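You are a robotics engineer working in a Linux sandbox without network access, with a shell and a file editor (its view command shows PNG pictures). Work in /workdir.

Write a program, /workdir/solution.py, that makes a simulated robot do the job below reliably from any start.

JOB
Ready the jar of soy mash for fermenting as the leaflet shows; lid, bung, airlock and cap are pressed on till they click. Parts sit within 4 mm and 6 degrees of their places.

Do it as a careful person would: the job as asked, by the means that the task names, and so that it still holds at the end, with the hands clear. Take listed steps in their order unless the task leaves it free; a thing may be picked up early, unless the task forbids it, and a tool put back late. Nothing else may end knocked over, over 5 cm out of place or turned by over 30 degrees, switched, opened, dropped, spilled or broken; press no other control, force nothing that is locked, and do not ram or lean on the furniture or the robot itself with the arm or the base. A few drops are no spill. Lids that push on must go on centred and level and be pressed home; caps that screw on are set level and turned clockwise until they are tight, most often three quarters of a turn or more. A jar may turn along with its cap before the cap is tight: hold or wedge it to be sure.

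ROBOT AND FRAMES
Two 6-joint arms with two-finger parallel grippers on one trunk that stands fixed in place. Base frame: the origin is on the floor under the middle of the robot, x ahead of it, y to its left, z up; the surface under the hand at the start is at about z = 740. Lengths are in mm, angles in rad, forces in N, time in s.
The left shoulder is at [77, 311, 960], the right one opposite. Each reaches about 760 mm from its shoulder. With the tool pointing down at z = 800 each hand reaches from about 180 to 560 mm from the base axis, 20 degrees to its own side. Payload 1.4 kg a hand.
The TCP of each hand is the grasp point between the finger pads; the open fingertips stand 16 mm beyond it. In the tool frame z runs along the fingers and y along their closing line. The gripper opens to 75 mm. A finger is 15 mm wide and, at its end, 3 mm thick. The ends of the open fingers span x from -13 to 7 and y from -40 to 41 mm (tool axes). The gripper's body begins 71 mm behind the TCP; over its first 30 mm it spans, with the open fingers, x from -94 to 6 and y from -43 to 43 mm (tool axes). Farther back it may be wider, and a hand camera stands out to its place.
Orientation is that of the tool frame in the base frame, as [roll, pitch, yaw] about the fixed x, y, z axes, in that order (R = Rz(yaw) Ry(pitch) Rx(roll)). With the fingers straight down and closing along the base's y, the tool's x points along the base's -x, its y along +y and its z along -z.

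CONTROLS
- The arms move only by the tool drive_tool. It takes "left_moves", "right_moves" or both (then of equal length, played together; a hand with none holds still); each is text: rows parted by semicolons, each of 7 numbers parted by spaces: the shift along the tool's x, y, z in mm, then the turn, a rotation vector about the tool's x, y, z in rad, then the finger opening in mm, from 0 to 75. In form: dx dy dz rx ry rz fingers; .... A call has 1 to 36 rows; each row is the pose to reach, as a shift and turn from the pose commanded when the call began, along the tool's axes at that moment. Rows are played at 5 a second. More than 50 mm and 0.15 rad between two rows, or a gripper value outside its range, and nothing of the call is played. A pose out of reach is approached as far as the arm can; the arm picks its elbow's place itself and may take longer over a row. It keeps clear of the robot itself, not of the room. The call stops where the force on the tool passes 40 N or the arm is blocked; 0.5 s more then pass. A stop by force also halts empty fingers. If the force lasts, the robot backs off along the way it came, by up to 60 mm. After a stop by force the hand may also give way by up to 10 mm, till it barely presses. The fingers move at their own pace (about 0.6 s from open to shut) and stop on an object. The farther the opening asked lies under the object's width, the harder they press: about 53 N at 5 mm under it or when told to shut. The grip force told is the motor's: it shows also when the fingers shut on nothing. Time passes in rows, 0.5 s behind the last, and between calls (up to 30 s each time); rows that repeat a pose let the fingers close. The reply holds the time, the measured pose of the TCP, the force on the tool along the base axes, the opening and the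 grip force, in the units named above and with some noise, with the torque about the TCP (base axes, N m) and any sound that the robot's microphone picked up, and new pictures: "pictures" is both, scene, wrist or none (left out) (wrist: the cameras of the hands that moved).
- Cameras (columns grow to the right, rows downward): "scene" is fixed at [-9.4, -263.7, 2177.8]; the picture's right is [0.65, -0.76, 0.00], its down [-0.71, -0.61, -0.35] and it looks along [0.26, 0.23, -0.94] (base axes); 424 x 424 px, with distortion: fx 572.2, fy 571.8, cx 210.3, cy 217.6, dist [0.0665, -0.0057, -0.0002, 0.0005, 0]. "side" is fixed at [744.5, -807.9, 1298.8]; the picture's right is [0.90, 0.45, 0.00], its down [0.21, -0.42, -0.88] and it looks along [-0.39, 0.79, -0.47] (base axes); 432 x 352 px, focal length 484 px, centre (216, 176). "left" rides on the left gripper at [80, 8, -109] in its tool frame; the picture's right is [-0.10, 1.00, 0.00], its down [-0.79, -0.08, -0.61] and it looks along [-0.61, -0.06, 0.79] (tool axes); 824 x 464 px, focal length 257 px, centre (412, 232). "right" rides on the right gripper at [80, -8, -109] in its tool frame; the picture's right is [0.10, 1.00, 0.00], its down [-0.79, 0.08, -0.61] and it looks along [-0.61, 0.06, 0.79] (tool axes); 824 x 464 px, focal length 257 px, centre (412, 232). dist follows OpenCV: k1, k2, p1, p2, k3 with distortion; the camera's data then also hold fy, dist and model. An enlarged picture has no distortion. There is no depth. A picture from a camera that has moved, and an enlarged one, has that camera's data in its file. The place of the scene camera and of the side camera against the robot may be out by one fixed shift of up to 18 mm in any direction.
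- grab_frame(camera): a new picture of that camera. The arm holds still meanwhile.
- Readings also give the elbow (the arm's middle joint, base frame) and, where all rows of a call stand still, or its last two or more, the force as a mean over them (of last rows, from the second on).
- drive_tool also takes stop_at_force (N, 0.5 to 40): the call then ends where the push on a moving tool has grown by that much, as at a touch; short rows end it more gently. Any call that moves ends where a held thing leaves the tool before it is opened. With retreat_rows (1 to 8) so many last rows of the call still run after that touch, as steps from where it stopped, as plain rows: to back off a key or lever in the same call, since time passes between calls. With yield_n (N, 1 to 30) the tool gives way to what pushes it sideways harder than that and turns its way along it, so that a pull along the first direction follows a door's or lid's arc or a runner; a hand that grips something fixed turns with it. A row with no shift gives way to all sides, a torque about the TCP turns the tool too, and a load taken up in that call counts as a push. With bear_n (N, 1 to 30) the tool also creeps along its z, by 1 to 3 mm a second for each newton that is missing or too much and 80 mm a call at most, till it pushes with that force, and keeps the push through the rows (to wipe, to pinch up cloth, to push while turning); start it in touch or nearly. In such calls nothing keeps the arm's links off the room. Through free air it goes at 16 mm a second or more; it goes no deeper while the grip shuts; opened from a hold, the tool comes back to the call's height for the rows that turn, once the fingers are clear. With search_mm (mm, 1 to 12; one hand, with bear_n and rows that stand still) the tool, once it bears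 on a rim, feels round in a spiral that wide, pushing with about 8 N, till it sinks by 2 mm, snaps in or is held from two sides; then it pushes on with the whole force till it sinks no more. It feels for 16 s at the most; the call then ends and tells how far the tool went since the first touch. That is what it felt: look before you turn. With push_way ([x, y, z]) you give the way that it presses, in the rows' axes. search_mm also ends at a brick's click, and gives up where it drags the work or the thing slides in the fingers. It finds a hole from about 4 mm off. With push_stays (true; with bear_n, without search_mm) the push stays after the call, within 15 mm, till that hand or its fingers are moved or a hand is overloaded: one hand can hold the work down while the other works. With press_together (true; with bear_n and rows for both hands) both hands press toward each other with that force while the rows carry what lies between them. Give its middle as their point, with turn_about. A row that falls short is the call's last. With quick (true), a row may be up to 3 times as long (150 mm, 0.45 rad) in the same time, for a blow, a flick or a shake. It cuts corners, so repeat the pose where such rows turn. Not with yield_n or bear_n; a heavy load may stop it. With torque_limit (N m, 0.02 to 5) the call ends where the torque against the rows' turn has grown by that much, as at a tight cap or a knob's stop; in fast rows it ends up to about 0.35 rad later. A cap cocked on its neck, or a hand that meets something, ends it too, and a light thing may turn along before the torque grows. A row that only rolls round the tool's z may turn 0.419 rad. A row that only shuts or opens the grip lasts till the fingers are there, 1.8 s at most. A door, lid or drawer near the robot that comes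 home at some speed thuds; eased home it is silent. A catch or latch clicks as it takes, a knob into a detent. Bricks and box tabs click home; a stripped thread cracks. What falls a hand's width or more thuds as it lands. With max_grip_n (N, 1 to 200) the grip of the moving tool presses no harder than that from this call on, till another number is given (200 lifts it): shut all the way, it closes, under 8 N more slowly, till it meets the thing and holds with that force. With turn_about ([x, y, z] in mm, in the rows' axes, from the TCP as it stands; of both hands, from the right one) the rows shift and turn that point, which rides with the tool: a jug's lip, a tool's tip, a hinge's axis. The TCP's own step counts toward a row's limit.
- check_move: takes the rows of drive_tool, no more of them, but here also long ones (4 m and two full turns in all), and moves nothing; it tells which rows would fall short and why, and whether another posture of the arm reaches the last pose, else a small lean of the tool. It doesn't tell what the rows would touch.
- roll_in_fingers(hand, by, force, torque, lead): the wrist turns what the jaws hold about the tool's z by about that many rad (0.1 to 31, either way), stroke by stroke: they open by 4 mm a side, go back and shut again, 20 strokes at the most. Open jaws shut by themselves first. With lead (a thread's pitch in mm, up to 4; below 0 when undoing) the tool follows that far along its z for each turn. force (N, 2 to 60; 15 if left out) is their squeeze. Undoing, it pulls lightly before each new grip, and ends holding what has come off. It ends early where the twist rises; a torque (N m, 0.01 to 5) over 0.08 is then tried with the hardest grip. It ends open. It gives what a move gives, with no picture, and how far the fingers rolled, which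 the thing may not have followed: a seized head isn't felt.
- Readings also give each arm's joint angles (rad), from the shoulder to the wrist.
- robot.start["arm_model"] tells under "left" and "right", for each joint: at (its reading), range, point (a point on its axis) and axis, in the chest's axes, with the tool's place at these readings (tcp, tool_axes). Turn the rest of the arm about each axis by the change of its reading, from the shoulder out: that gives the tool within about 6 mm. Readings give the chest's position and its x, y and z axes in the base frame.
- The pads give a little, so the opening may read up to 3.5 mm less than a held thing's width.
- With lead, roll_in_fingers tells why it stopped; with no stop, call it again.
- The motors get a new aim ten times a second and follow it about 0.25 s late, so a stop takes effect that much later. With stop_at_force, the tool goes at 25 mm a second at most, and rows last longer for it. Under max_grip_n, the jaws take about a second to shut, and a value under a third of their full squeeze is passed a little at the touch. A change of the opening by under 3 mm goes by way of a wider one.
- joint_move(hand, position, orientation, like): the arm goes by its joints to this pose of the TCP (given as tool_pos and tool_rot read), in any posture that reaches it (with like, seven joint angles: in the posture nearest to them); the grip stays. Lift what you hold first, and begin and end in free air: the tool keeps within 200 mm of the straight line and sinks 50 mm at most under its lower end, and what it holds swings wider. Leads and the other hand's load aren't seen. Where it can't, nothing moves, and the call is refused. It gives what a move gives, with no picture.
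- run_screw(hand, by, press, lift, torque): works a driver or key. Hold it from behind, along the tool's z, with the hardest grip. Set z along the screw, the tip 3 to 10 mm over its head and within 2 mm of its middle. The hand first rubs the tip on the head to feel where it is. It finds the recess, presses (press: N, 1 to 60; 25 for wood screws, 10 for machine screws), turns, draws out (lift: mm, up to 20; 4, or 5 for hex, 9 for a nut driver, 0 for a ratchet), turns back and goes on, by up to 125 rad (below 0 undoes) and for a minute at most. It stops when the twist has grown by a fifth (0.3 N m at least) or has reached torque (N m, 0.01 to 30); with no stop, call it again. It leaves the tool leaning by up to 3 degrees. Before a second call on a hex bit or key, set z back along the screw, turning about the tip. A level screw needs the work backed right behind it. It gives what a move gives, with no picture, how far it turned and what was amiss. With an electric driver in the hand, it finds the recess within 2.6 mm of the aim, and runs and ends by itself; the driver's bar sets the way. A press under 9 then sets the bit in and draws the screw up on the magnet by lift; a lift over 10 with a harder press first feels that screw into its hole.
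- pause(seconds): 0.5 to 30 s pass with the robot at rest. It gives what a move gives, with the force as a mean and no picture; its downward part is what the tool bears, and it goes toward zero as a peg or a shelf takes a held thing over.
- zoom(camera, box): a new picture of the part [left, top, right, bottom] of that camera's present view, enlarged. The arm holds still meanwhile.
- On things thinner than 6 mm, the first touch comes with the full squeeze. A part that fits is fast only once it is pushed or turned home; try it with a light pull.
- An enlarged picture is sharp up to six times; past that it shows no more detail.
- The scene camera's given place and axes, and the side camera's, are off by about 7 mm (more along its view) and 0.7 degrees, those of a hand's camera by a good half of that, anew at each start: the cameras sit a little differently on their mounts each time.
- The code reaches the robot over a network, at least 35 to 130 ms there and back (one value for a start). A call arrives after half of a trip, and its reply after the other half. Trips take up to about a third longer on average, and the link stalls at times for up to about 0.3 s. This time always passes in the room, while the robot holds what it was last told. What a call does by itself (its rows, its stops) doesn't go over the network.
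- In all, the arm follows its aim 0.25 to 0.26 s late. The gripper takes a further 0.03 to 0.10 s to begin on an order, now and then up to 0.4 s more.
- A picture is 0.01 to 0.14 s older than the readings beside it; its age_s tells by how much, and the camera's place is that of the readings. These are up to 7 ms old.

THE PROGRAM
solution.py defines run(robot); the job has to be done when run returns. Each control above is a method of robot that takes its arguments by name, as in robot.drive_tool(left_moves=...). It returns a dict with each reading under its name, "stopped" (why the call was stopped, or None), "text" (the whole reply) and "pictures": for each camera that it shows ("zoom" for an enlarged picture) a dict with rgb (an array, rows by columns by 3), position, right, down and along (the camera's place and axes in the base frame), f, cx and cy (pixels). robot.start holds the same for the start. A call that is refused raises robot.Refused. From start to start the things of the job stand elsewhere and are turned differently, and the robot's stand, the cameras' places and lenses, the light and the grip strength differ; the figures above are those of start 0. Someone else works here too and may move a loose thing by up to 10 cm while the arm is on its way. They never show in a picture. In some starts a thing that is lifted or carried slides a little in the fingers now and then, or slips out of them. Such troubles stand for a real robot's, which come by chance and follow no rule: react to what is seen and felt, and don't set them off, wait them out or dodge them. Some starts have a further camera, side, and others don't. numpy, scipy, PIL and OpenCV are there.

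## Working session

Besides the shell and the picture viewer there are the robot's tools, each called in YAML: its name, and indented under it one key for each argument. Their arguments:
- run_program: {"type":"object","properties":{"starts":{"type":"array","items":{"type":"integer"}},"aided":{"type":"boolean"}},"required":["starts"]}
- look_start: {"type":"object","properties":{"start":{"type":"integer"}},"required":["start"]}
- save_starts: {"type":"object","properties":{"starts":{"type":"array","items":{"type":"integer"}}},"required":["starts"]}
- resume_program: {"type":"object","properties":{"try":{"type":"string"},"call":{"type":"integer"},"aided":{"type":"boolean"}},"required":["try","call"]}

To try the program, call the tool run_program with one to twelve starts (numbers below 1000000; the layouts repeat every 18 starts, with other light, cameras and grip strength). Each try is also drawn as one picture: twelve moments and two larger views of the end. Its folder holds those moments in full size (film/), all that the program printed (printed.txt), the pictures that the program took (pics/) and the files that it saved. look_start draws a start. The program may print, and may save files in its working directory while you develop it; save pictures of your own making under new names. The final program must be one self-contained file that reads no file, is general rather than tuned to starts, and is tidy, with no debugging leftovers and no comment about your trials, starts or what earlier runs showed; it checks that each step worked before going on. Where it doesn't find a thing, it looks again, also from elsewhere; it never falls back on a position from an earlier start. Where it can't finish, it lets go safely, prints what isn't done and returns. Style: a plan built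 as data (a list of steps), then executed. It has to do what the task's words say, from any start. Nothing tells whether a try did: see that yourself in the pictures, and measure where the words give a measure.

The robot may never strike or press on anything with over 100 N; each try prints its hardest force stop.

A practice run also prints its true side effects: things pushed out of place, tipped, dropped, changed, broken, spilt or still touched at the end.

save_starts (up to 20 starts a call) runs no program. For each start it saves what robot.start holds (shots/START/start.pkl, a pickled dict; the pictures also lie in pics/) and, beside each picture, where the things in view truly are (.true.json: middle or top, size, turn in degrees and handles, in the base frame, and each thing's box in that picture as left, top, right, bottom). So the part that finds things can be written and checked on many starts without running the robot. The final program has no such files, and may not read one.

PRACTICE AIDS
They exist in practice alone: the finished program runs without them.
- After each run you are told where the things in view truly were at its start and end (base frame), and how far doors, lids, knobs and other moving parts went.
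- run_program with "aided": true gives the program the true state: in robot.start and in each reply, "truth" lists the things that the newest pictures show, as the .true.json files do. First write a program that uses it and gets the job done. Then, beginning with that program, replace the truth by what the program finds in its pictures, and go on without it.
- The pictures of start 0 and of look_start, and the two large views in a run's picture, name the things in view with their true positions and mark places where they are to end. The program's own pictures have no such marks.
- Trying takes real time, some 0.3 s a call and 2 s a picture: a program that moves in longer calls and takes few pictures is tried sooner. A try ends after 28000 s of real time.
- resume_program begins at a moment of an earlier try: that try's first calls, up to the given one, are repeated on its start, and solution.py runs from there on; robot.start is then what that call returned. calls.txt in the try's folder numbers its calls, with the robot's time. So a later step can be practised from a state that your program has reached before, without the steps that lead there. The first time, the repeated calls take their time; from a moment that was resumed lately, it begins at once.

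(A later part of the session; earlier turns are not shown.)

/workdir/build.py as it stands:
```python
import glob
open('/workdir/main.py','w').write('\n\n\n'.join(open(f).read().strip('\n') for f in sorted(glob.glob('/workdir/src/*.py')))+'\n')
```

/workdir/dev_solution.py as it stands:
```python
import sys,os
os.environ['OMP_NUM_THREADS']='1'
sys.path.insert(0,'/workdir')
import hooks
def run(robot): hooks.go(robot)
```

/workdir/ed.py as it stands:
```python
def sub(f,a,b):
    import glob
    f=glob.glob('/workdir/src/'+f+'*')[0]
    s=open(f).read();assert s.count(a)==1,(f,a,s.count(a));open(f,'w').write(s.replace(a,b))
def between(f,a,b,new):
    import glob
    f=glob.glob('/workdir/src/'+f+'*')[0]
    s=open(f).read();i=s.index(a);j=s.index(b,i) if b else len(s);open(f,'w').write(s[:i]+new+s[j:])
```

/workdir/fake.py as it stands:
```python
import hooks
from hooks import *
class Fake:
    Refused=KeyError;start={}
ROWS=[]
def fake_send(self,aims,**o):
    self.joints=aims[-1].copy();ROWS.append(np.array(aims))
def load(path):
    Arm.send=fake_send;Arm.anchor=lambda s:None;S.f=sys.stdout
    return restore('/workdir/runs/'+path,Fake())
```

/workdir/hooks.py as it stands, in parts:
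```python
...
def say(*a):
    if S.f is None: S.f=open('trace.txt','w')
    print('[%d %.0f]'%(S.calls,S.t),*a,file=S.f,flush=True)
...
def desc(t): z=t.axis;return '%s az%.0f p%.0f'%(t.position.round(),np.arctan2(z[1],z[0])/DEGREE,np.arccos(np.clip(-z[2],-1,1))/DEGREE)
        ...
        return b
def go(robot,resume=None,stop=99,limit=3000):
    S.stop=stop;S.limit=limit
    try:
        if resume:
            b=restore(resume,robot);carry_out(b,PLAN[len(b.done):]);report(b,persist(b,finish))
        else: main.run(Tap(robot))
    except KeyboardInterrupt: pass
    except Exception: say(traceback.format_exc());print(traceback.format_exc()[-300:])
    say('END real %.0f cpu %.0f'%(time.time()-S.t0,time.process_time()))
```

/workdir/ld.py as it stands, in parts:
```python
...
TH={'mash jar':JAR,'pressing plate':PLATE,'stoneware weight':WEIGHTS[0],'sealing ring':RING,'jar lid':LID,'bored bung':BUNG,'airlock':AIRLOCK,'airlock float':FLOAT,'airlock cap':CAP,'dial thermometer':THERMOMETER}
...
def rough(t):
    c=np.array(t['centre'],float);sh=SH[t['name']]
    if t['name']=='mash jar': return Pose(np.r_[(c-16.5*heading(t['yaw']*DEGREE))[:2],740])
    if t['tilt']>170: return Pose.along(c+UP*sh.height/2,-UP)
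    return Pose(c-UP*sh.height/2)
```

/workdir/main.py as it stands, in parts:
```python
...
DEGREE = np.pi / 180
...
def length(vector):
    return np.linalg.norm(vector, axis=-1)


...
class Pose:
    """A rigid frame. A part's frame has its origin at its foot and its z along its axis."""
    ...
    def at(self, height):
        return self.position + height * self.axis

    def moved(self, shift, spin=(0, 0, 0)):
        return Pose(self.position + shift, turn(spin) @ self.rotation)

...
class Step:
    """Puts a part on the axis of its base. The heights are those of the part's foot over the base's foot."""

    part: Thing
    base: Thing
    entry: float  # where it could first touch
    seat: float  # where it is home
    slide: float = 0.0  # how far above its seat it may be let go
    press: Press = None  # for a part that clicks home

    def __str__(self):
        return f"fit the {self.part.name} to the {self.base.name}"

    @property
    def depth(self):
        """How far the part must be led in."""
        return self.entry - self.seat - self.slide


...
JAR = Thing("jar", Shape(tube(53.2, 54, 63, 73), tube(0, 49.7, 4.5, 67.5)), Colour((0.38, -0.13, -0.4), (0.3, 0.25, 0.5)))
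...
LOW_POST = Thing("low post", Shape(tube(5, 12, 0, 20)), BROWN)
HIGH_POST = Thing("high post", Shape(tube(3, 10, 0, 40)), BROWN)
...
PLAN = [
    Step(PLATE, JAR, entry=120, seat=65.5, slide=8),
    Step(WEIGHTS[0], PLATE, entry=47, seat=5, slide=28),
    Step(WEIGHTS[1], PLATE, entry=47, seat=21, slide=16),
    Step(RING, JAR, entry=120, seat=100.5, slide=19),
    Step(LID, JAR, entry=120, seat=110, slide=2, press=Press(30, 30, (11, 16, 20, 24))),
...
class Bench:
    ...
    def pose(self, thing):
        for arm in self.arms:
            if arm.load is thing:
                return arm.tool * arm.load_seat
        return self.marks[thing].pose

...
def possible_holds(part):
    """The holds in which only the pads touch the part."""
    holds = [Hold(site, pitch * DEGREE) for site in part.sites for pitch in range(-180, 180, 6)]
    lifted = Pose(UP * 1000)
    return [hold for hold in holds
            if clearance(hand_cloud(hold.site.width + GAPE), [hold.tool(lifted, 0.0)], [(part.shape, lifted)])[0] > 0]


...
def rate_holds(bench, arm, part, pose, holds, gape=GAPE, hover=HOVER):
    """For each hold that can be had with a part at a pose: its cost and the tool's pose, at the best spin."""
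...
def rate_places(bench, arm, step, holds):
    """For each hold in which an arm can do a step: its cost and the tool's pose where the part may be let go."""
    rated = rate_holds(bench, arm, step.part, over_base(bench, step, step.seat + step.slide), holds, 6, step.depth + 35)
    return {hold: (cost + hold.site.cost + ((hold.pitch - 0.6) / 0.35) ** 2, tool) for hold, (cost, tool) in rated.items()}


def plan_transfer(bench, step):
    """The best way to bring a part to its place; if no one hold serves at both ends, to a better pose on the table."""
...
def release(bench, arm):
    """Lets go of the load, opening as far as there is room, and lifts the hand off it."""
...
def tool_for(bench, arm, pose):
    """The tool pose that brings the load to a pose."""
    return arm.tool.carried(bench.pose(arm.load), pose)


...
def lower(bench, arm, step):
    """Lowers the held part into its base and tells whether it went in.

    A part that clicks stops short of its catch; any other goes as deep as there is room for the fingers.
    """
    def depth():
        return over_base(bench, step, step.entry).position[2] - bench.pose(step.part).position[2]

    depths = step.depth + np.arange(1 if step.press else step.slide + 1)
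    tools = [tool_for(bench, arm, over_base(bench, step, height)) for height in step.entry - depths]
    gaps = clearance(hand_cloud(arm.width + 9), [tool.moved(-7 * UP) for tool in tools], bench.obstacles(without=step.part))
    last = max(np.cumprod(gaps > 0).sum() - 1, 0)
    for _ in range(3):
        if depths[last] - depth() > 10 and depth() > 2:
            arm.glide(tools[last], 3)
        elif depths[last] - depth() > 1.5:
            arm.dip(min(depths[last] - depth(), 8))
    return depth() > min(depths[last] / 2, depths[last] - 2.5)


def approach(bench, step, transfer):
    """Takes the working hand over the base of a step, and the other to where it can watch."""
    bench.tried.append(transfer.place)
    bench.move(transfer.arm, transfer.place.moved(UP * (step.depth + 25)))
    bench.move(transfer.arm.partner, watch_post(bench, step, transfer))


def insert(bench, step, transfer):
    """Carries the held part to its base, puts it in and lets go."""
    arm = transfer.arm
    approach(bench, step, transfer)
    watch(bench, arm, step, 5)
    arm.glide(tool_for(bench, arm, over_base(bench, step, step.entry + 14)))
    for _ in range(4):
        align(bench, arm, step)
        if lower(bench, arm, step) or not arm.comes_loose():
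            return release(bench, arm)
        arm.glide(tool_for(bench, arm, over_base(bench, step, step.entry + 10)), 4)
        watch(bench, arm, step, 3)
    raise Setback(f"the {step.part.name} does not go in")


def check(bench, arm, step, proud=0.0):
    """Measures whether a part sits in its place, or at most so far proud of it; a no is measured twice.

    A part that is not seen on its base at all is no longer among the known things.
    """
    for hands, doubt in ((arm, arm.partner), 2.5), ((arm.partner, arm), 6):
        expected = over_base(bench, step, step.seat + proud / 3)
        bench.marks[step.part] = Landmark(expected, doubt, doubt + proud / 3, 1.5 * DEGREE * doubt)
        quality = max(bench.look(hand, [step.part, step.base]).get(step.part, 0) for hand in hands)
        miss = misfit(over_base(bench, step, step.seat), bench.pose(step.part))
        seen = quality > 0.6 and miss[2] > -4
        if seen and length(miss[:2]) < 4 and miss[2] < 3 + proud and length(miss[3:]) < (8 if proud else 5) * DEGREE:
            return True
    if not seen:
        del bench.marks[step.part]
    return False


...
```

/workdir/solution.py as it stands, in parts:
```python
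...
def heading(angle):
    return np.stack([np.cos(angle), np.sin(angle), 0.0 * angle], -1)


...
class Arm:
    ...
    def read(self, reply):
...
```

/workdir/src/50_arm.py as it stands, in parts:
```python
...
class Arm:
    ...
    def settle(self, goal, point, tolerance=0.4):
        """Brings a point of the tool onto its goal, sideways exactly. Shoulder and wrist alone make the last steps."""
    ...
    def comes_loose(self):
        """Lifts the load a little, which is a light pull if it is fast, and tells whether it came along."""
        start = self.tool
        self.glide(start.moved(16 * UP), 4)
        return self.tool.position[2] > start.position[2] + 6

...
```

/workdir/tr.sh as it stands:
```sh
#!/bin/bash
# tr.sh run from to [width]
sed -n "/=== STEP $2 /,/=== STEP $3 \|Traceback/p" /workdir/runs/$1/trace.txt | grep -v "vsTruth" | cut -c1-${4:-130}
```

run_program:
  starts: [200,201,202,204,207,210]

```text
start 200: the program ran to its end; ended at 740 s after 433 calls; force stops 0; side effects: none; picture: runs/058_start200/film.png
truly, at the start (base frame, mm): mash jar middle [514.0, 45.0, 800.0], turned -82.0 degrees; pressing plate middle [528.0, 380.0, 773.0], turned -90.0 degrees; stoneware weight middle [423.0, 385.0, 758.0], turned -90.0 degrees; stoneware weight middle [423.0, 295.0, 758.0], turned -90.0 degrees; sealing ring middle [518.0, 215.0, 754.0], turned -90.0 degrees; airlock float middle [583.0, -372.0, 754.0], turned -101.0 degrees; dial thermometer middle [238.0, -96.0, 750.0], turned -108.0 degrees; jar lid middle [529.0, -148.0, 765.0], turned -19.0 degrees; bored bung middle [394.0, -254.0, 761.0], turned 5.0 degrees; airlock middle [574.0, -250.0, 783.0], turned 23.0 degrees; airlock cap middle [329.0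, -120.0, 747.0], turned 49.0 degrees; weight board middle [483.0, 290.0, 745.0], turned -90.0 degrees; airlock board middle [483.0, -210.0, 765.0], turned -90.0 degrees
truly, at the end (base frame, mm): mash jar middle [514.0, 45.0, 800.0], turned -82.0 degrees; pressing plate middle [511.0, 62.0, 829.0], turned -125.0 degrees; stoneware weight middle [511.0, 63.0, 835.0], turned -124.0 degrees; stoneware weight middle [510.0, 63.0, 819.0], turned -113.0 degrees; sealing ring middle [511.0, 60.0, 844.0], turned -108.0 degrees; airlock float middle [512.0, 62.0, 916.0], turned -42.0 degrees; dial thermometer middle [523.0, -18.0, 794.0], turned -4.0 degrees; jar lid middle [512.0, 61.0, 865.0], turned 2.0 degrees; bored bung middle [512.0, 61.0, 881.0], turned 38.0 degrees; airlock middle [512.0, 61.0, 905.0], turned 48.0 degrees; airlock cap middle [512.0, 61.0, 936.0], turned 49.0 degrees; weight board middle [483.0, 290.0, 745.0], turned -90.0 degrees; airlock board middle [483.0, -210.0, 765.0], turned -90.0 degrees
The jar is ready.

start 201: the program ran to its end; ended at 970 s after 518 calls; force stops 0; side effects: none; picture: runs/058_start201/film.png
truly, at the start (base frame, mm): mash jar middle [554.0, 52.0, 800.0], turned -83.0 degrees; pressing plate middle [676.0, 345.0, 763.0], turned 27.0 degrees; stoneware weight middle [473.0, 385.0, 758.0], turned -90.0 degrees; stoneware weight middle [473.0, 295.0, 758.0], turned -90.0 degrees; sealing ring middle [568.0, 215.0, 754.0], turned -90.0 degrees; airlock float middle [464.0, -41.0, 754.0], turned 8.0 degrees; dial thermometer middle [623.0, -342.0, 766.0], turned 174.0 degrees; jar lid middle [614.0, -125.0, 765.0], turned 91.0 degrees; bored bung middle [460.0, -213.0, 761.0],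 turned -100.0 degrees; airlock middle [399.0, -134.0, 773.0], turned 116.0 degrees; airlock cap middle [396.0, -312.0, 747.0], turned 179.0 degrees; airlock board middle [533.0, -210.0, 765.0], turned -90.0 degrees; weight board middle [533.0, 290.0, 745.0], turned -90.0 degrees
truly, at the end (base frame, mm): mash jar middle [554.0, 52.0, 800.0], turned -83.0 degrees; pressing plate middle [551.0, 70.0, 829.0], turned 2.0 degrees; stoneware weight middle [550.0, 70.0, 835.0], turned -120.0 degrees; stoneware weight middle [552.0, 69.0, 819.0], turned -114.0 degrees; sealing ring middle [553.0, 68.0, 844.0], turned -103.0 degrees; airlock float middle [552.0, 68.0, 916.0], turned 36.0 degrees; dial thermometer middle [562.0, -10.0, 794.0], turned 152.0 degrees; jar lid middle [553.0, 69.0, 865.0], turned 114.0 degrees; bored bung middle [553.0, 69.0, 881.0], turned -77.0 degrees; airlock middle [553.0, 69.0, 905.0], turned 129.0 degrees; airlock cap middle [553.0, 69.0, 936.0], turned -142.0 degrees; weight board middle [533.0, 290.0, 745.0], turned -90.0 degrees; airlock board middle [533.0, -210.0, 765.0], turned -90.0 degrees
Setback: the thermometer cannot be taken as it lies.
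Setback: the thermometer cannot be taken as it lies.
The jar is ready.

start 202: the program ran to its end; ended at 820 s after 451 calls; force stops 0; side effects: none; picture: runs/058_start202/film.png
truly, at the start (base frame, mm): mash jar middle [552.0, -57.0, 800.0], turned -102.0 degrees; pressing plate middle [609.0, 242.0, 773.0], turned 85.0 degrees; stoneware weight middle [473.0, 285.0, 758.0], turned -90.0 degrees; stoneware weight middle [473.0, 195.0, 758.0], turned -90.0 degrees; sealing ring middle [568.0, 115.0, 754.0], turned -90.0 degrees; airlock float middle [457.0, -195.0, 764.0], turned -6.0 degrees; dial thermometer middle [409.0, -334.0, 756.0], turned 15.0 degrees; jar lid middle [591.0, -233.0, 765.0], turned -129.0 degrees; bored bung middle [368.0, -276.0, 751.0], turned -67.0 degrees; airlock middle [522.0, -415.0, 783.0], turned -136.0 degrees; airlock cap middle [445.0, -362.0, 757.0], turned 121.0 degrees; airlock board middle [534.0, -312.0, 765.0], turned -90.0 degrees; weight board middle [533.0, 190.0, 745.0], turned -90.0 degrees
truly, at the end (base frame, mm): mash jar middle [552.0, -57.0, 800.0], turned -102.0 degrees; pressing plate middle [558.0, -41.0, 829.0], turned 51.0 degrees; stoneware weight middle [559.0, -41.0, 819.0], turned -122.0 degrees; stoneware weight middle [558.0, -41.0, 835.0], turned -94.0 degrees; sealing ring middle [556.0, -41.0, 844.0], turned -109.0 degrees; airlock float middle [554.0, -41.0, 915.0], turned -1.0 degrees; dial thermometer middle [539.0, -118.0, 794.0], turned -108.0 degrees; jar lid middle [555.0, -41.0, 864.0], turned -120.0 degrees; bored bung middle [555.0, -41.0, 880.0], turned -39.0 degrees; airlock middle [555.0, -41.0, 904.0], turned -98.0 degrees; airlock cap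 middle [556.0, -41.0, 935.0], turned 169.0 degrees; airlock board middle [534.0, -312.0, 765.0], turned -90.0 degrees; weight board middle [533.0, 190.0, 745.0], turned -90.0 degrees
The jar is ready.

start 204: the program ran to its end; ended at 872 s after 467 calls; force stops 0; side effects: none; picture: runs/058_start204/film.png
truly, at the start (base frame, mm): mash jar middle [515.0, -14.0, 800.0], turned -69.0 degrees; pressing plate middle [595.0, 288.0, 771.0], turned -5.0 degrees; stoneware weight middle [423.0, 335.0, 758.0], turned -90.0 degrees; stoneware weight middle [423.0, 245.0, 758.0], turned -90.0 degrees; sealing ring middle [518.0, 165.0, 754.0], turned -90.0 degrees; airlock float middle [329.0, -188.0, 754.0], turned -127.0 degrees; dial thermometer middle [578.0, -482.0, 756.0], turned 106.0 degrees; jar lid middle [555.0, -194.0, 765.0], turned 171.0 degrees; bored bung middle [366.0, -306.0, 754.0], turned 93.0 degrees; airlock middle [451.0, -297.0, 783.0], turned 133.0 degrees; airlock cap middle [404.0, -405.0, 754.0], turned -108.0 degrees; airlock board middle [483.0, -260.0, 765.0], turned -90.0 degrees; weight board middle [483.0, 240.0, 745.0], turned -90.0 degrees
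truly, at the end (base frame, mm): mash jar middle [515.0, -14.0, 800.0], turned -69.0 degrees; pressing plate middle [509.0, 3.0, 829.0], turned -49.0 degrees; stoneware weight middle [508.0, 4.0, 835.0], turned -107.0 degrees; stoneware weight middle [508.0, 4.0, 819.0], turned -125.0 degrees; sealing ring middle [510.0, 2.0, 844.0], turned -101.0 degrees; airlock float middle [509.0, 3.0, 916.0], turned -131.0 degrees; dial thermometer middle [538.0, -72.0, 794.0], turned -171.0 degrees; jar lid middle [509.0, 2.0, 865.0], turned -167.0 degrees; bored bung middle [509.0, 2.0, 881.0], turned -131.0 degrees; airlock middle [509.0, 2.0, 905.0], turned 169.0 degrees; airlock cap middle [509.0, 2.0, 936.0], turned 25.0 degrees; weight board middle [483.0, 240.0, 745.0], turned -90.0 degrees; airlock board middle [483.0, -260.0, 765.0], turned -90.0 degrees
The jar is ready.

start 207: the program ran to its end; ended at 735 s after 432 calls; force stops 0; side effects: none; picture: runs/058_start207/film.png
truly, at the start (base frame, mm): mash jar middle [560.0, 33.0, 800.0], turned -99.0 degrees; pressing plate middle [609.0, 441.0, 769.0], turned 25.0 degrees; stoneware weight middle [465.0, 364.0, 758.0], turned -89.0 degrees; stoneware weight middle [467.0, 274.0, 758.0], turned -89.0 degrees; sealing ring middle [564.0, 196.0, 754.0], turned -89.0 degrees; airlock float middle [660.0, -331.0, 754.0], turned -11.0 degrees; dial thermometer middle [347.0, -229.0, 750.0], turned 54.0 degrees; jar lid middle [572.0, -156.0, 765.0], turned 81.0 degrees; bored bung middle [488.0, -250.0, 761.0], turned 140.0 degrees; airlock middle [373.0, -117.0, 773.0], turned -27.0 degrees; airlock cap middle [490.0, -330.0, 757.0], turned 129.0 degrees; weight board middle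 [527.0, 271.0, 745.0], turned -89.0 degrees; airlock board middle [533.0, -210.0, 765.0], turned -90.0 degrees
truly, at the end (base frame, mm): mash jar middle [560.0, 33.0, 800.0], turned -99.0 degrees; pressing plate middle [562.0, 50.0, 829.0], turned -12.0 degrees; stoneware weight middle [561.0, 50.0, 835.0], turned -122.0 degrees; stoneware weight middle [562.0, 49.0, 819.0], turned -113.0 degrees; sealing ring middle [563.0, 49.0, 844.0], turned -95.0 degrees; airlock float middle [563.0, 50.0, 915.0], turned 45.0 degrees; dial thermometer middle [550.0, -29.0, 794.0], turned 146.0 degrees; jar lid middle [562.0, 49.0, 864.0], turned 105.0 degrees; bored bung middle [562.0, 49.0, 880.0], turned 170.0 degrees; airlock middle [562.0, 49.0, 904.0], turned -21.0 degrees; airlock cap middle [562.0, 49.0, 935.0], turned 172.0 degrees; weight board middle [527.0, 271.0, 745.0], turned -89.0 degrees; airlock board middle [533.0, -210.0, 765.0], turned -90.0 degrees
Setback: the pressing plate is not where it was.
The jar is ready.

start 210: the program ran to its end; ended at 820 s after 453 calls; force stops 0; side effects: none; picture: runs/058_start210/film.png
truly, at the start (base frame, mm): mash jar middle [500.0, 7.0, 800.0], turned -96.0 degrees; pressing plate middle [628.0, 291.0, 763.0], turned 48.0 degrees; stoneware weight middle [423.0, 335.0, 758.0], turned -90.0 degrees; stoneware weight middle [423.0, 245.0, 758.0], turned -90.0 degrees; sealing ring middle [518.0, 165.0, 754.0], turned -90.0 degrees; airlock float middle [363.0, -390.0, 754.0], turned 2.0 degrees; dial thermometer middle [296.0, -154.0, 750.0], turned 150.0 degrees; jar lid middle [646.0, -367.0, 760.0], turned 102.0 degrees; bored bung middle [443.0, -441.0, 751.0], turned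 -165.0 degrees; airlock middle [594.0, -262.0, 783.0], turned -87.0 degrees; airlock cap middle [388.0, -252.0, 752.0], turned 27.0 degrees; airlock board middle [504.0, -253.0, 765.0], turned -86.0 degrees; weight board middle [483.0, 240.0, 745.0], turned -90.0 degrees
truly, at the end (base frame, mm): mash jar middle [500.0, 7.0, 800.0], turned -96.0 degrees; pressing plate middle [504.0, 25.0, 829.0], turned 50.0 degrees; stoneware weight middle [504.0, 25.0, 835.0], turned -113.0 degrees; stoneware weight middle [505.0, 24.0, 819.0], turned -92.0 degrees; sealing ring middle [502.0, 24.0, 844.0], turned -103.0 degrees; airlock float middle [502.0, 23.0, 915.0], turned 50.0 degrees; dial thermometer middle [493.0, -56.0, 794.0], turned 87.0 degrees; jar lid middle [502.0, 23.0, 864.0], turned 141.0 degrees; bored bung middle [502.0, 23.0, 880.0], turned -105.0 degrees; airlock middle [502.0, 23.0, 904.0], turned -57.0 degrees; airlock cap middle [502.0, 23.0, 935.0], turned 53.0 degrees; weight board middle [483.0, 240.0, 745.0], turned -90.0 degrees; airlock board middle [504.0, -253.0, 765.0], turned -86.0 degrees
Setback: the bung is not where it was.
Setback: the bung is not where it was.
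The jar is ready.
```

```bash
cd /workdir && cp main.py old/main_058.py; sed -n "/=== STEP 0 /,/=== STEP 3 /p" runs/057_start193/trace.txt | cut -c1-150 | grep -v "^\[[0-9 ]*\] look L.*l ; " | tail -n +3 | grep -E "STEP|lower|dip|fingers|CHECK|vsTruth.*|held" | cut -c1-110
```

```text
[40 58]        g plate vsTruth [ 8.5 -1.1  1.8] tilt 9.0/8.0
[43 63] fingers 0 -> 10.7 tool [668.7 375.3 794.6] F [ 1.9 -0.3  0.7]
[49 83]        jar vsTruth [ 8.6  0.4 -1.1] tilt 0.1/0.0
[49 83]        g plate vsTruth [ 9.1  0.  -0.3] tilt 1.6/1.0
[50 83]    held-vs-entry [ 3.9 -1.7 26.8 -0.1 -1.5]
[56 91]        jar vsTruth [ 8.   0.4 -1.3] tilt 0.1/0.0
[56 91]        g plate vsTruth [ 9.   0.6 -0.6] tilt 0.6/0.0
[57 91]    held-vs-entry [ 0.8  1.8  4.  -0.3 -0.1]
[59 94]        jar vsTruth [ 8.3  0.3 -1.5] tilt 0.1/0.0
[59 94]        g plate vsTruth [ 9.2  0.2 -0.3] tilt 0.8/0.0
[60 94]    held-vs-entry [ 0.3  0.2  4.1 -0.5  0.1]
[61 97] dip 8.0 moved [ 0.3 -0.2 -6.9] F [-1.3  1.5  0.5]
[62 101] lower True vs seat [-0.5 -0.1  1.9 -0.  -0. ] F [-1.4  0.3 -0.7]
[63 102] fingers 25 -> 24.5 tool [544.   70.5 853.4] F [-0.1 -0.3  0.1]
[65 106] fingers 75 -> 75.0 tool [543.8  70.7 890.4] F [-0.7 -0.2  0.5]
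[66 106]        g plate vsTruth [ 9.3  0.1 -0.6] tilt 0.4/0.0
[66 106]        jar vsTruth [ 8.9  0.2 -1.6] tilt 0.2/0.0
[67 106] CHECK pressing plate () True [-1.5 -0.1  1.8 -0.1 -0.1]
[67 106] === STEP 1 first weight real 82 cpu 16
[69 114]         weight vsTruth [ 9.3 -0.2 -0. ] tilt 0.1/0.0
[72 119] fingers 0 -> 52.3 tool [477.8 383.7 773. ] F [-0.4  0.1 -0.6]
[78 135]        g plate vsTruth [ 9.1 -0.1  0.3] tilt 0.1/0.0
[78 135]         weight vsTruth [10.7 -1.1 -0.4] tilt 2.2/2.0
[79 135]    held-vs-entry [ 1.   0.4 23.9  1.4  1.5]
[92 151]        g plate vsTruth [8.6 0.4 0.3] tilt 0.1/0.0
[92 151]         weight vsTruth [ 9.8 -0.5 -0.4] tilt 0.3/0.0
[93 151]    held-vs-entry [-0.9 -0.3  5.4  0.1  0.2]
[104 164]        g plate vsTruth [8.9 0.3 0.1] tilt 0.1/0.0
[104 164]         weight vsTruth [ 9.3  0.1 -0.2] tilt 0.3/0.0
[105 164]    held-vs-entry [ 0.1 -0.   4.3  0.3  0. ]
[106 167] dip 8.0 moved [-1.1  0.8 -8.8] F [-5.6  3.4 -1.6]
[107 169] dip 8.0 moved [-1.  -0.2 -5.3] F [0.8 1.5 0.1]
[108 171] dip 4.1 moved [-0.9 -0.4 -3.3] F [-1.2  0.6  0.1]
[108 171] lower True vs seat [-3.6  0.5 28.7  1.1  1.8] F [-1.2  0.6  0.1]
[109 172] fingers 60 -> 60.3 tool [544.1  69.8 863.3] F [ 0.5 -1.1 -0.3]
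[111 176] fingers 75 -> 75.0 tool [543.   70.8 889. ] F [-0.9  0.7  0.1]
[112 176]         weight vsTruth [10.4 -0.7 -1.3] tilt 0.3/0.0
[112 176]        g plate vsTruth [11.9 -0.8 -0. ] tilt 0.3/0.0
[113 176] CHECK first weight () True [-1.3  1.2 -0.4 -0.   0.1]
[113 176] === STEP 2 second weight real 135 cpu 22
[115 184]         weight vsTruth [ 9.5 -0.3  0.3] tilt 0.1/0.0
[119 191] fingers 0 -> 52.7 tool [477.2 294.2 772.2] F [-0.5  0.8  0.2]
[125 214]        g plate vsTruth [11.5 -0.2  0.5] tilt 0.4/0.0
[125 214]         weight vsTruth [11.1 -0.8 -1. ] tilt 0.7/1.0
[126 214]    held-vs-entry [-1.7  0.6 23.7  0.5  0.4]
[135 226]        g plate vsTruth [10.   0.2  0.2] tilt 0.1/0.0
[135 226]         weight vsTruth [11.1 -0.9 -0. ] tilt 0.2/0.0
[136 226]    held-vs-entry [-0.3 -0.6  5.8  0.2  0.1]
[138 228]        g plate vsTruth [10.2  0.2  0.1] tilt 0.1/0.0
[138 228]         weight vsTruth [ 9.9 -0.3  0. ] tilt 0.4/0.0
[139 228]    held-vs-entry [ 0.  -0.2  4.6  0.4  0.1]
[140 231] dip 8.0 moved [-0.6 -0.1 -6.4] F [ 2.6 -1.4  0.3]
[141 233] dip 8.0 moved [-0.7  0.  -8.5] F [-4.6  1.9 -0.4]
[141 233] lower True vs seat [-1.8 -0.1 15.6  0.9  1.3] F [-4.6  1.9 -0.4]
[142 234] fingers 61 -> 60.5 tool [542.9  69.5 866.1] F [-0.5  0.3  0. ]
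[144 237] fingers 75 -> 74.5 tool [541.6  70.7 886.7] F [ 1.  -0.6  0.3]
[145 237]         weight vsTruth [10.8 -0.4 -0.5] tilt 0.2/0.0
[145 237]        g plate vsTruth [10.4 -0.8  0. ] tilt 0.1/0.0
[146 237] CHECK second weight () True [-0.8  0.5  0.2 -0.  -0.2]
[146 237] === STEP 3 sealing ring real 181 cpu 27
```

```bash
cd /workdir && for r in runs/057_* runs/047_*; do echo $r; ./tr.sh ${r#runs/} 0 3 100 | grep -E "lower|CHECK" | sed -E 's/^\[[0-9 ]*\] //; s/ F .*//' | tr '\n' ';'; echo; done
```

```text
runs/057_start193
lower True vs seat [-0.5 -0.1  1.9 -0.  -0. ];CHECK pressing plate () True [-1.5 -0.1  1.8 -0.1 -0.1];lower True vs seat [-3.6  0.5 28.7  1.1  1.8];CHECK first weight () True [-1.3  1.2 -0.4 -0.   0.1];lower True vs seat [-1.8 -0.1 15.6  0.9  1.3];CHECK second weight () True [-0.8  0.5  0.2 -0.  -0.2];
runs/057_start195
lower True vs seat [ 1.1 -0.8  2.5 -0.2 -0.1];CHECK pressing plate () True [ 1.6 -1.4  1.8 -0.2 -0.1];lower True vs seat [-1.5 -0.6 26.9  0.2  0.4];CHECK first weight () True [-0.7 -0.7  0.4 -0.5  0.2];lower True vs seat [-2.6  0.3 14.9  0.9  1.2];CHECK second weight () True [-0.9  1.3 -0.3  0.1  0.6];
runs/057_start196
lower True vs seat [ 1.3 -1.8  2.3 -0.  -0.7];CHECK pressing plate () True [ 1.7 -1.1  2.9 -0.3 -0.1];lower True vs seat [-0.3 -0.3 29.5 -0.1 -0.1];CHECK first weight () True [ 0.4  0.4 -0.2 -0.   0.3];lower True vs seat [-0.9  2.1 14.1  0.5  0.8];CHECK second weight () True [-2.1  1.5 -0.2  0.2 -0.3];
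runs/057_start197
lower True vs seat [ 1.  -1.6  1.8 -0.2 -0.1];CHECK pressing plate () True [ 1.2 -1.   2.1  0.  -0.1];lower True vs seat [-0.1 -0.5 29.  -0.2  0.1];CHECK first weight () True [ 0.3  0.6 -0.  -0.1  0.4];lower True vs seat [-0.6  1.9 12.   0.2  0.1];CHECK second weight () True [-0.8  0.2  0.1  0.  -0. ];
runs/057_start199
lower True vs seat [ 0.2 -1.5  1.9 -0.3 -0.1];CHECK pressing plate () True [ 1.5 -1.   2.   0.  -0.2];lower True vs seat [-1.4  2.2 30.2  1.1  1.2];CHECK first weight () True [-1.4  1.3 -0.2 -0.4  0.2];lower True vs seat [-1.4  1.1 14.5  1.2  1.2];CHECK second weight () True [-1.2  1.4 -0.5 -0.2 -0. ];
runs/057_start208
lower True vs seat [ 2.  -0.9  2.  -0.2 -0.1];CHECK pressing plate () True [ 2.3 -0.   1.8 -0.3 -0.1];lower True vs seat [-0.1 -0.2 26.9 -0.1  0.1];CHECK first weight () True [ 0.7 -0.5  0.4 -0.1  0.6];lower True vs seat [-2.1  1.9 13.8  0.7  1.2];CHECK second weight () True [-1.2  0.7  0.7 -0.1  0.8];
runs/047_start180
lower True vs seat [ 0.6 -1.3  1.3 -0.1 -0.3];CHECK pressing plate () True [ 1.2 -0.7  2.  -0.1 -0.2];lower True vs seat [-0.1  0.7 25.6  0.   0.2];CHECK first weight () True [0.9 0.9 0.1 0.5 0.5];lower True vs seat [-1.7  1.5 11.7  0.   0.2];CHECK second weight () True [ 0.   0.7  0.1  0.1 -0.1];
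runs/047_start184
lower True vs seat [ 0.9 -1.   1.7 -0.2 -0.3];CHECK pressing plate () True [ 1.8 -1.2  2.4  0.4  0.4];lower True vs seat [-0.6 -0.4 25.4  0.1  0.2];CHECK first weight () True [ 0.1 -0.7  0.3 -0.2 -0. ];lower True vs seat [-1.7  0.8  9.5  0.3  0.2];CHECK second weight () True [-1.2  1.2 -0.5 -0.   0.1];
runs/047_start185
lower True vs seat [ 0.4 -1.3  1.5 -0.1 -0.1];CHECK pressing plate () True [ 0.2 -1.4  1.8  0.  -0.1];lower True vs seat [-2.8  0.2 23.7  0.2  0.4];CHECK first weight () True [-2.1  1.   0.1 -0.5  0.3];lower True vs seat [-1.6  1.2 14.1  1.   0.8];CHECK second weight () True [-0.9  0.1  0.2 -0.1  0.3];
runs/047_start187
lower True vs seat [ 0.4 -1.3  1.3 -0.1 -0.2];CHECK pressing plate () True [ 1.  -0.5  1.8  0.1 -0.2];lower True vs seat [-1.5 -0.3 25.6  0.2  0. ];CHECK first weight () True [-0.7  0.1  0.3 -0.3  0.2];lower True vs seat [ 0.2 -0.3 11.7  0.1 -0.1];CHECK second weight () True [-0.4 -0.8  0.1 -0.  -0. ];
runs/047_start189
lower True vs seat [ 0.8 -2.5  1.5 -0.  -0.1];CHECK pressing plate () True [ 1.  -1.2  1.9  0.1 -0.2];lower True vs seat [-0.4 -0.3 26.7 -0.   0. ];CHECK first weight () True [ 0.2  0.2  0.3 -0.4  0.2];lower True vs seat [-2.6  0.8 14.9  1.   1.3];CHECK second weight () True [-0.8  0.9 -0.5  0.1  0.2];
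runs/047_start191
lower True vs seat [ 2.1 -1.9  1.5 -0.2 -0.5];CHECK pressing plate () True [ 2.9 -0.1  1.6  0.  -0.2];lower True vs seat [-0.2 -0.  25.8  0.   0.2];CHECK first weight () True [-0.2 -0.7  0.4 -0.3  0.2];lower True vs seat [-1.   0.5 17.4  0.6  1.1];CHECK second weight () True [-0.7  0.3  0.2 -0.  -0.1];
```

```bash
cd /workdir && cat > /tmp/e2.py <<'E'
from ed import *
sub('25','''    press: Press = None  # for a part that clicks home
''','''    press: Press = None  # for a part that clicks home
    centred: bool = False  # for a part that nothing but the hand centres in the jar
''')
sub('25','seat=65.5, slide=8)','seat=65.5, slide=6, centred=True)')
sub('25','seat=5, slide=28)','seat=5, slide=28, centred=True)')
sub('25','seat=21, slide=16)','seat=21, slide=16, centred=True)')
sub('80','''    A part that clicks stops short of its catch; any other goes as deep as there is room for the fingers.''','''    A part that is yet to be pressed or centred stops short of its seat; any other goes as deep as the fingers have room.''')
sub('80','np.arange(1 if step.press else step.slide + 1)','np.arange(1 if step.press or step.centred else step.slide + 1)')
sub('80','''def approach(bench, step, transfer):''','''def centre(bench, arm):
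    """Brings the held part onto the jar's axis; a weight takes the plate along by its stem."""
    height = bench.pose(arm.load).position[2] - bench.pose(JAR).position[2]
    arm.settle(tool_for(bench, arm, Pose(bench.pose(JAR).at(height))), arm.load_seat.position, 0.5)


def approach(bench, step, transfer):''')
sub('80','''        if lower(bench, arm, step) or not arm.comes_loose():
            return release(bench, arm)
''','''        entered = lower(bench, arm, step)
        if entered and step.centred:
            centre(bench, arm)
        if entered or not arm.comes_loose():
            return release(bench, arm)
''')
sub('80','''        if seen and length(miss[:2]) < 4 and miss[2] < 3 + proud and length(miss[3:]) < (8 if proud else 5) * DEGREE:
''','''        in_line = length(miss[:2]) < (2.5 if step.centred and step.base is JAR else 4)
        if seen and in_line and miss[2] < 3.5 + proud and length(miss[3:]) < (8 if proud else 5) * DEGREE:
''')
E
PYTHONPATH=/workdir python3 /tmp/e2.py && python3 build.py
cat > t38.py <<'E'
from fake import *
B=load('045_start183/ck9.pkl');step=PLAN[9];part=step.part
p0=B.pose(part);print(p0.at(60),p0.axis,[(t.name,B.pose(t).position) for t in (LOW_POST,HIGH_POST)])
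holds=possible_holds(part)
for arm in B.arms:
    pl=rate_places(B,arm,step,holds);pk=rate_holds(B,arm,part,p0,holds)
    print(arm.side,'places',[(h.site.height,round(h.pitch/DEGREE),round(c,1)) for h,(c,t) in pl.items()])
    print(arm.side,'picks',[(h.site.height,round(h.pitch/DEGREE),round(c,1),desc(t)) for h,(c,t) in pk.items()])
for d in (0,0),(5,0),(10,0),(-5,0),(0,5),(0,-5):
    B.marks[part].pose=p0.moved([*d,0]);t=time.time()
    try: main.plan_transfer(B,step)
    except Setback: pass
E
python3 t38.py | sed 's/np.float64//g'
```

```text
[ 631.5 -305.8  765.2] [ 0. -1. -0.] [('low post', array([ 578.9, -229.4,  752.6])), ('high post', array([ 579.9, -304.5,  748.9]))]
left places [(60.5, -72, (33.0)), (60.5, 54, (3.5)), (60.5, 60, (4.0)), (60.5, 66, (4.8)), (60.5, 72, (5.7)), (60.5, 78, (6.9)), (60.5, 84, (8.3)), (40, -72, (34.7))]
left picks []
right places [(60.5, -72, (31.4)), (60.5, -66, (27.7)), (60.5, -60, (25.6)), (60.5, 36, (1.8)), (60.5, 42, (1.0)), (60.5, 48, (1.2)), (60.5, 54, (1.7)), (60.5, 60, (2.4)), (60.5, 66, (3.3)), (60.5, 72, (4.3)), (60.5, 78, (5.6)), (60.5, 84, (7.0)), (40, -72, (33.6)), (40, -66, (29.7)), (28, -60, (29.1)), (28, -54, (27.3))]
right picks [(40, -120, (3.8), '[ 628. -280.  773.] az-51 p39'), (40, -114, (3.6), '[ 627. -281.  773.] az-44 p35'), (40, -108, (3.6), '[ 627. -282.  773.] az-35 p32'), (40, -102, (2.3), '[ 629. -283.  774.] az-39 p19'), (40, -96, (2.1), '[ 629. -284.  775.] az-22 p16'), (40, -90, (2.0), '[ 629. -285.  775.] az1 p15'), (40, -84, (2.0), '[ 629. -286.  775.] az23 p16'), (40, -78, (2.1), '[ 629. -287.  775.] az41 p19'), (40, -72, (2.2), '[ 629. -288.  775.] az53 p23'), (40, -66, (2.3), '[ 629. -289.  774.] az61 p28'), (40, 114, (2.4), '[ 629. -283.  774.] az-60 p28'), (40, 120, (2.6), '[ 629. -282.  774.]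 az-66 p33'), (40, 126, (3.2), '[ 629. -281.  774.] az-70 p38'), (40, 132, (4.6), '[ 628. -280.  772.] az-63 p48'), (40, 138, (5.4), '[ 628. -279.  772.] az-67 p53'), (28, -120, (3.7), '[ 627. -268.  773.] az-51 p39'), (28, -114, (3.6), '[ 627. -269.  773.] az-44 p35'), (28, -108, (3.6), '[ 627. -270.  773.] az-35 p32'), (28, -102, (2.6), '[ 629. -271.  774.] az-39 p19'), (28, -96, (2.1), '[ 629. -272.  775.] az-22 p16'), (28, -90, (2.0), '[ 629. -273.  775.] az1 p15'), (28, -84, (2.0), '[ 629. -274.  775.] az23 p16'), (28, -78, (2.1), '[ 629. -275.  775.] az41 p19'), (28, -72, (2.2), '[ 629. -276.  775.] az53 p23'), (28, -66, (2.3), '[ 629. -277.  774.] az61 p28'), (28, -60, (2.4), '[ 629. -278.  774.] az67 p33'), (28, -54, (2.7), '[ 629. -279.  774.] az71 p39'), (28, -48, (3.3), '[ 629. -280.  773.] az75 p44'), (28, 84, (2.1), '[ 629. -276.  775.] az23 p16'), (28, 90, (2.0), '[ 629. -275.  775.] az1 p15'), (28, 96, (2.1), '[ 629. -274.  775.] az-22 p16'), (28, 102, (2.2), '[ 629. -273.  775.] az-39 p19'), (28, 108, (2.3), '[ 629. -272.  775.] az-51 p23'), (28, 114, (2.5), '[ 629. -271.  774.] az-60 p28'), (28, 120, (2.8), '[ 629. -270.  774.] az-66 p33'), (28, 126, (4.1), '[ 629. -269.  774.] az-70 p38'), (28, 132, (4.7), '[ 627. -268.  772.] az-63 p48'), (28, 138, (6.0), '[ 628. -267.  772.] az-67 p53')]
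[393 0] plan thermometer right STAGE c10.7 h40 ph-90 [ 629. -285.  775.] az1 p15 -> [ 280. -257.  762.] az-90 p14
[393 0] plan thermometer right final c9.8 h60 ph84 [ 634. -308.  775.] az23 p16 -> [561. -13. 859.] az60 p84
[393 0] plan thermometer right final c10.9 h60 ph84 [ 639. -308.  775.] az23 p16 -> [561. -13. 859.] az60 p84
[393 0] plan thermometer right STAGE c10.7 h40 ph-90 [ 624. -285.  775.] az1 p15 -> [ 280. -257.  762.] az-90 p14
[393 0] plan thermometer right STAGE c10.7 h40 ph-90 [ 629. -280.  775.] az1 p15 -> [ 280. -257.  762.] az-90 p14
[393 0] plan thermometer right final c8.6 h60 ph78 [ 629. -314.  774.] az41 p19 -> [561. -13. 860.] az60 p78
```

```bash
cd /workdir && ls runs/058_start201 && du -sh runs/058_start201 runs/057_start193 && python3 - <<'E'
s=open('hooks.py').read()
s=s.replace("""    say('END real""","""    try: verdict(robot)
    except Exception as e: say('no verdict',e)
    say('END real""")
s=s.replace("def go(robot","""def verdict(robot):
    T=robot.grab_frame(camera='scene')['truth'];J=[t for t in T if t['name']=='mash jar'][0];c=rough(J).position[:2];sl=c+79.2*heading(J['yaw']*DEGREE)[:2]
    say('VERDICT',' '.join('%s %.1f/%.0f/%.0f'%(t['name'][-5:],length(np.array(t['centre'][:2])-(sl if 'therm' in t['name'] else c)),t['centre'][2],t['tilt']) for t in T if t['name'] in TH and t is not J))
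def go(robot""")
open('hooks.py','w').write(s)
E
cat > sum.sh <<'E'
#!/bin/bash
for r in /workdir/runs/$1_*; do echo "${r##*/}: $(awk '/=== STEP/{s=$5} /SETBACK|pop|thud|CHECK.*False|lower False|Traceback|REFUSED|STAGE/{x=$0; sub(/^\[[0-9 ]*\] /,"",x); printf "%s %s] %s | ",s,$1,substr(x,1,58)}' $r/trace.txt)"; grep VERDICT $r/trace.txt | sed -E 's/.*VERDICT/   /' | cut -c1-${2:-62}; done
E
chmod +x sum.sh; cp dev_solution.py solution.py
```

```text
calls.txt
film
film.png
pics
printed.txt
solution.py
67M	runs/058_start201
149M	runs/057_start193
```

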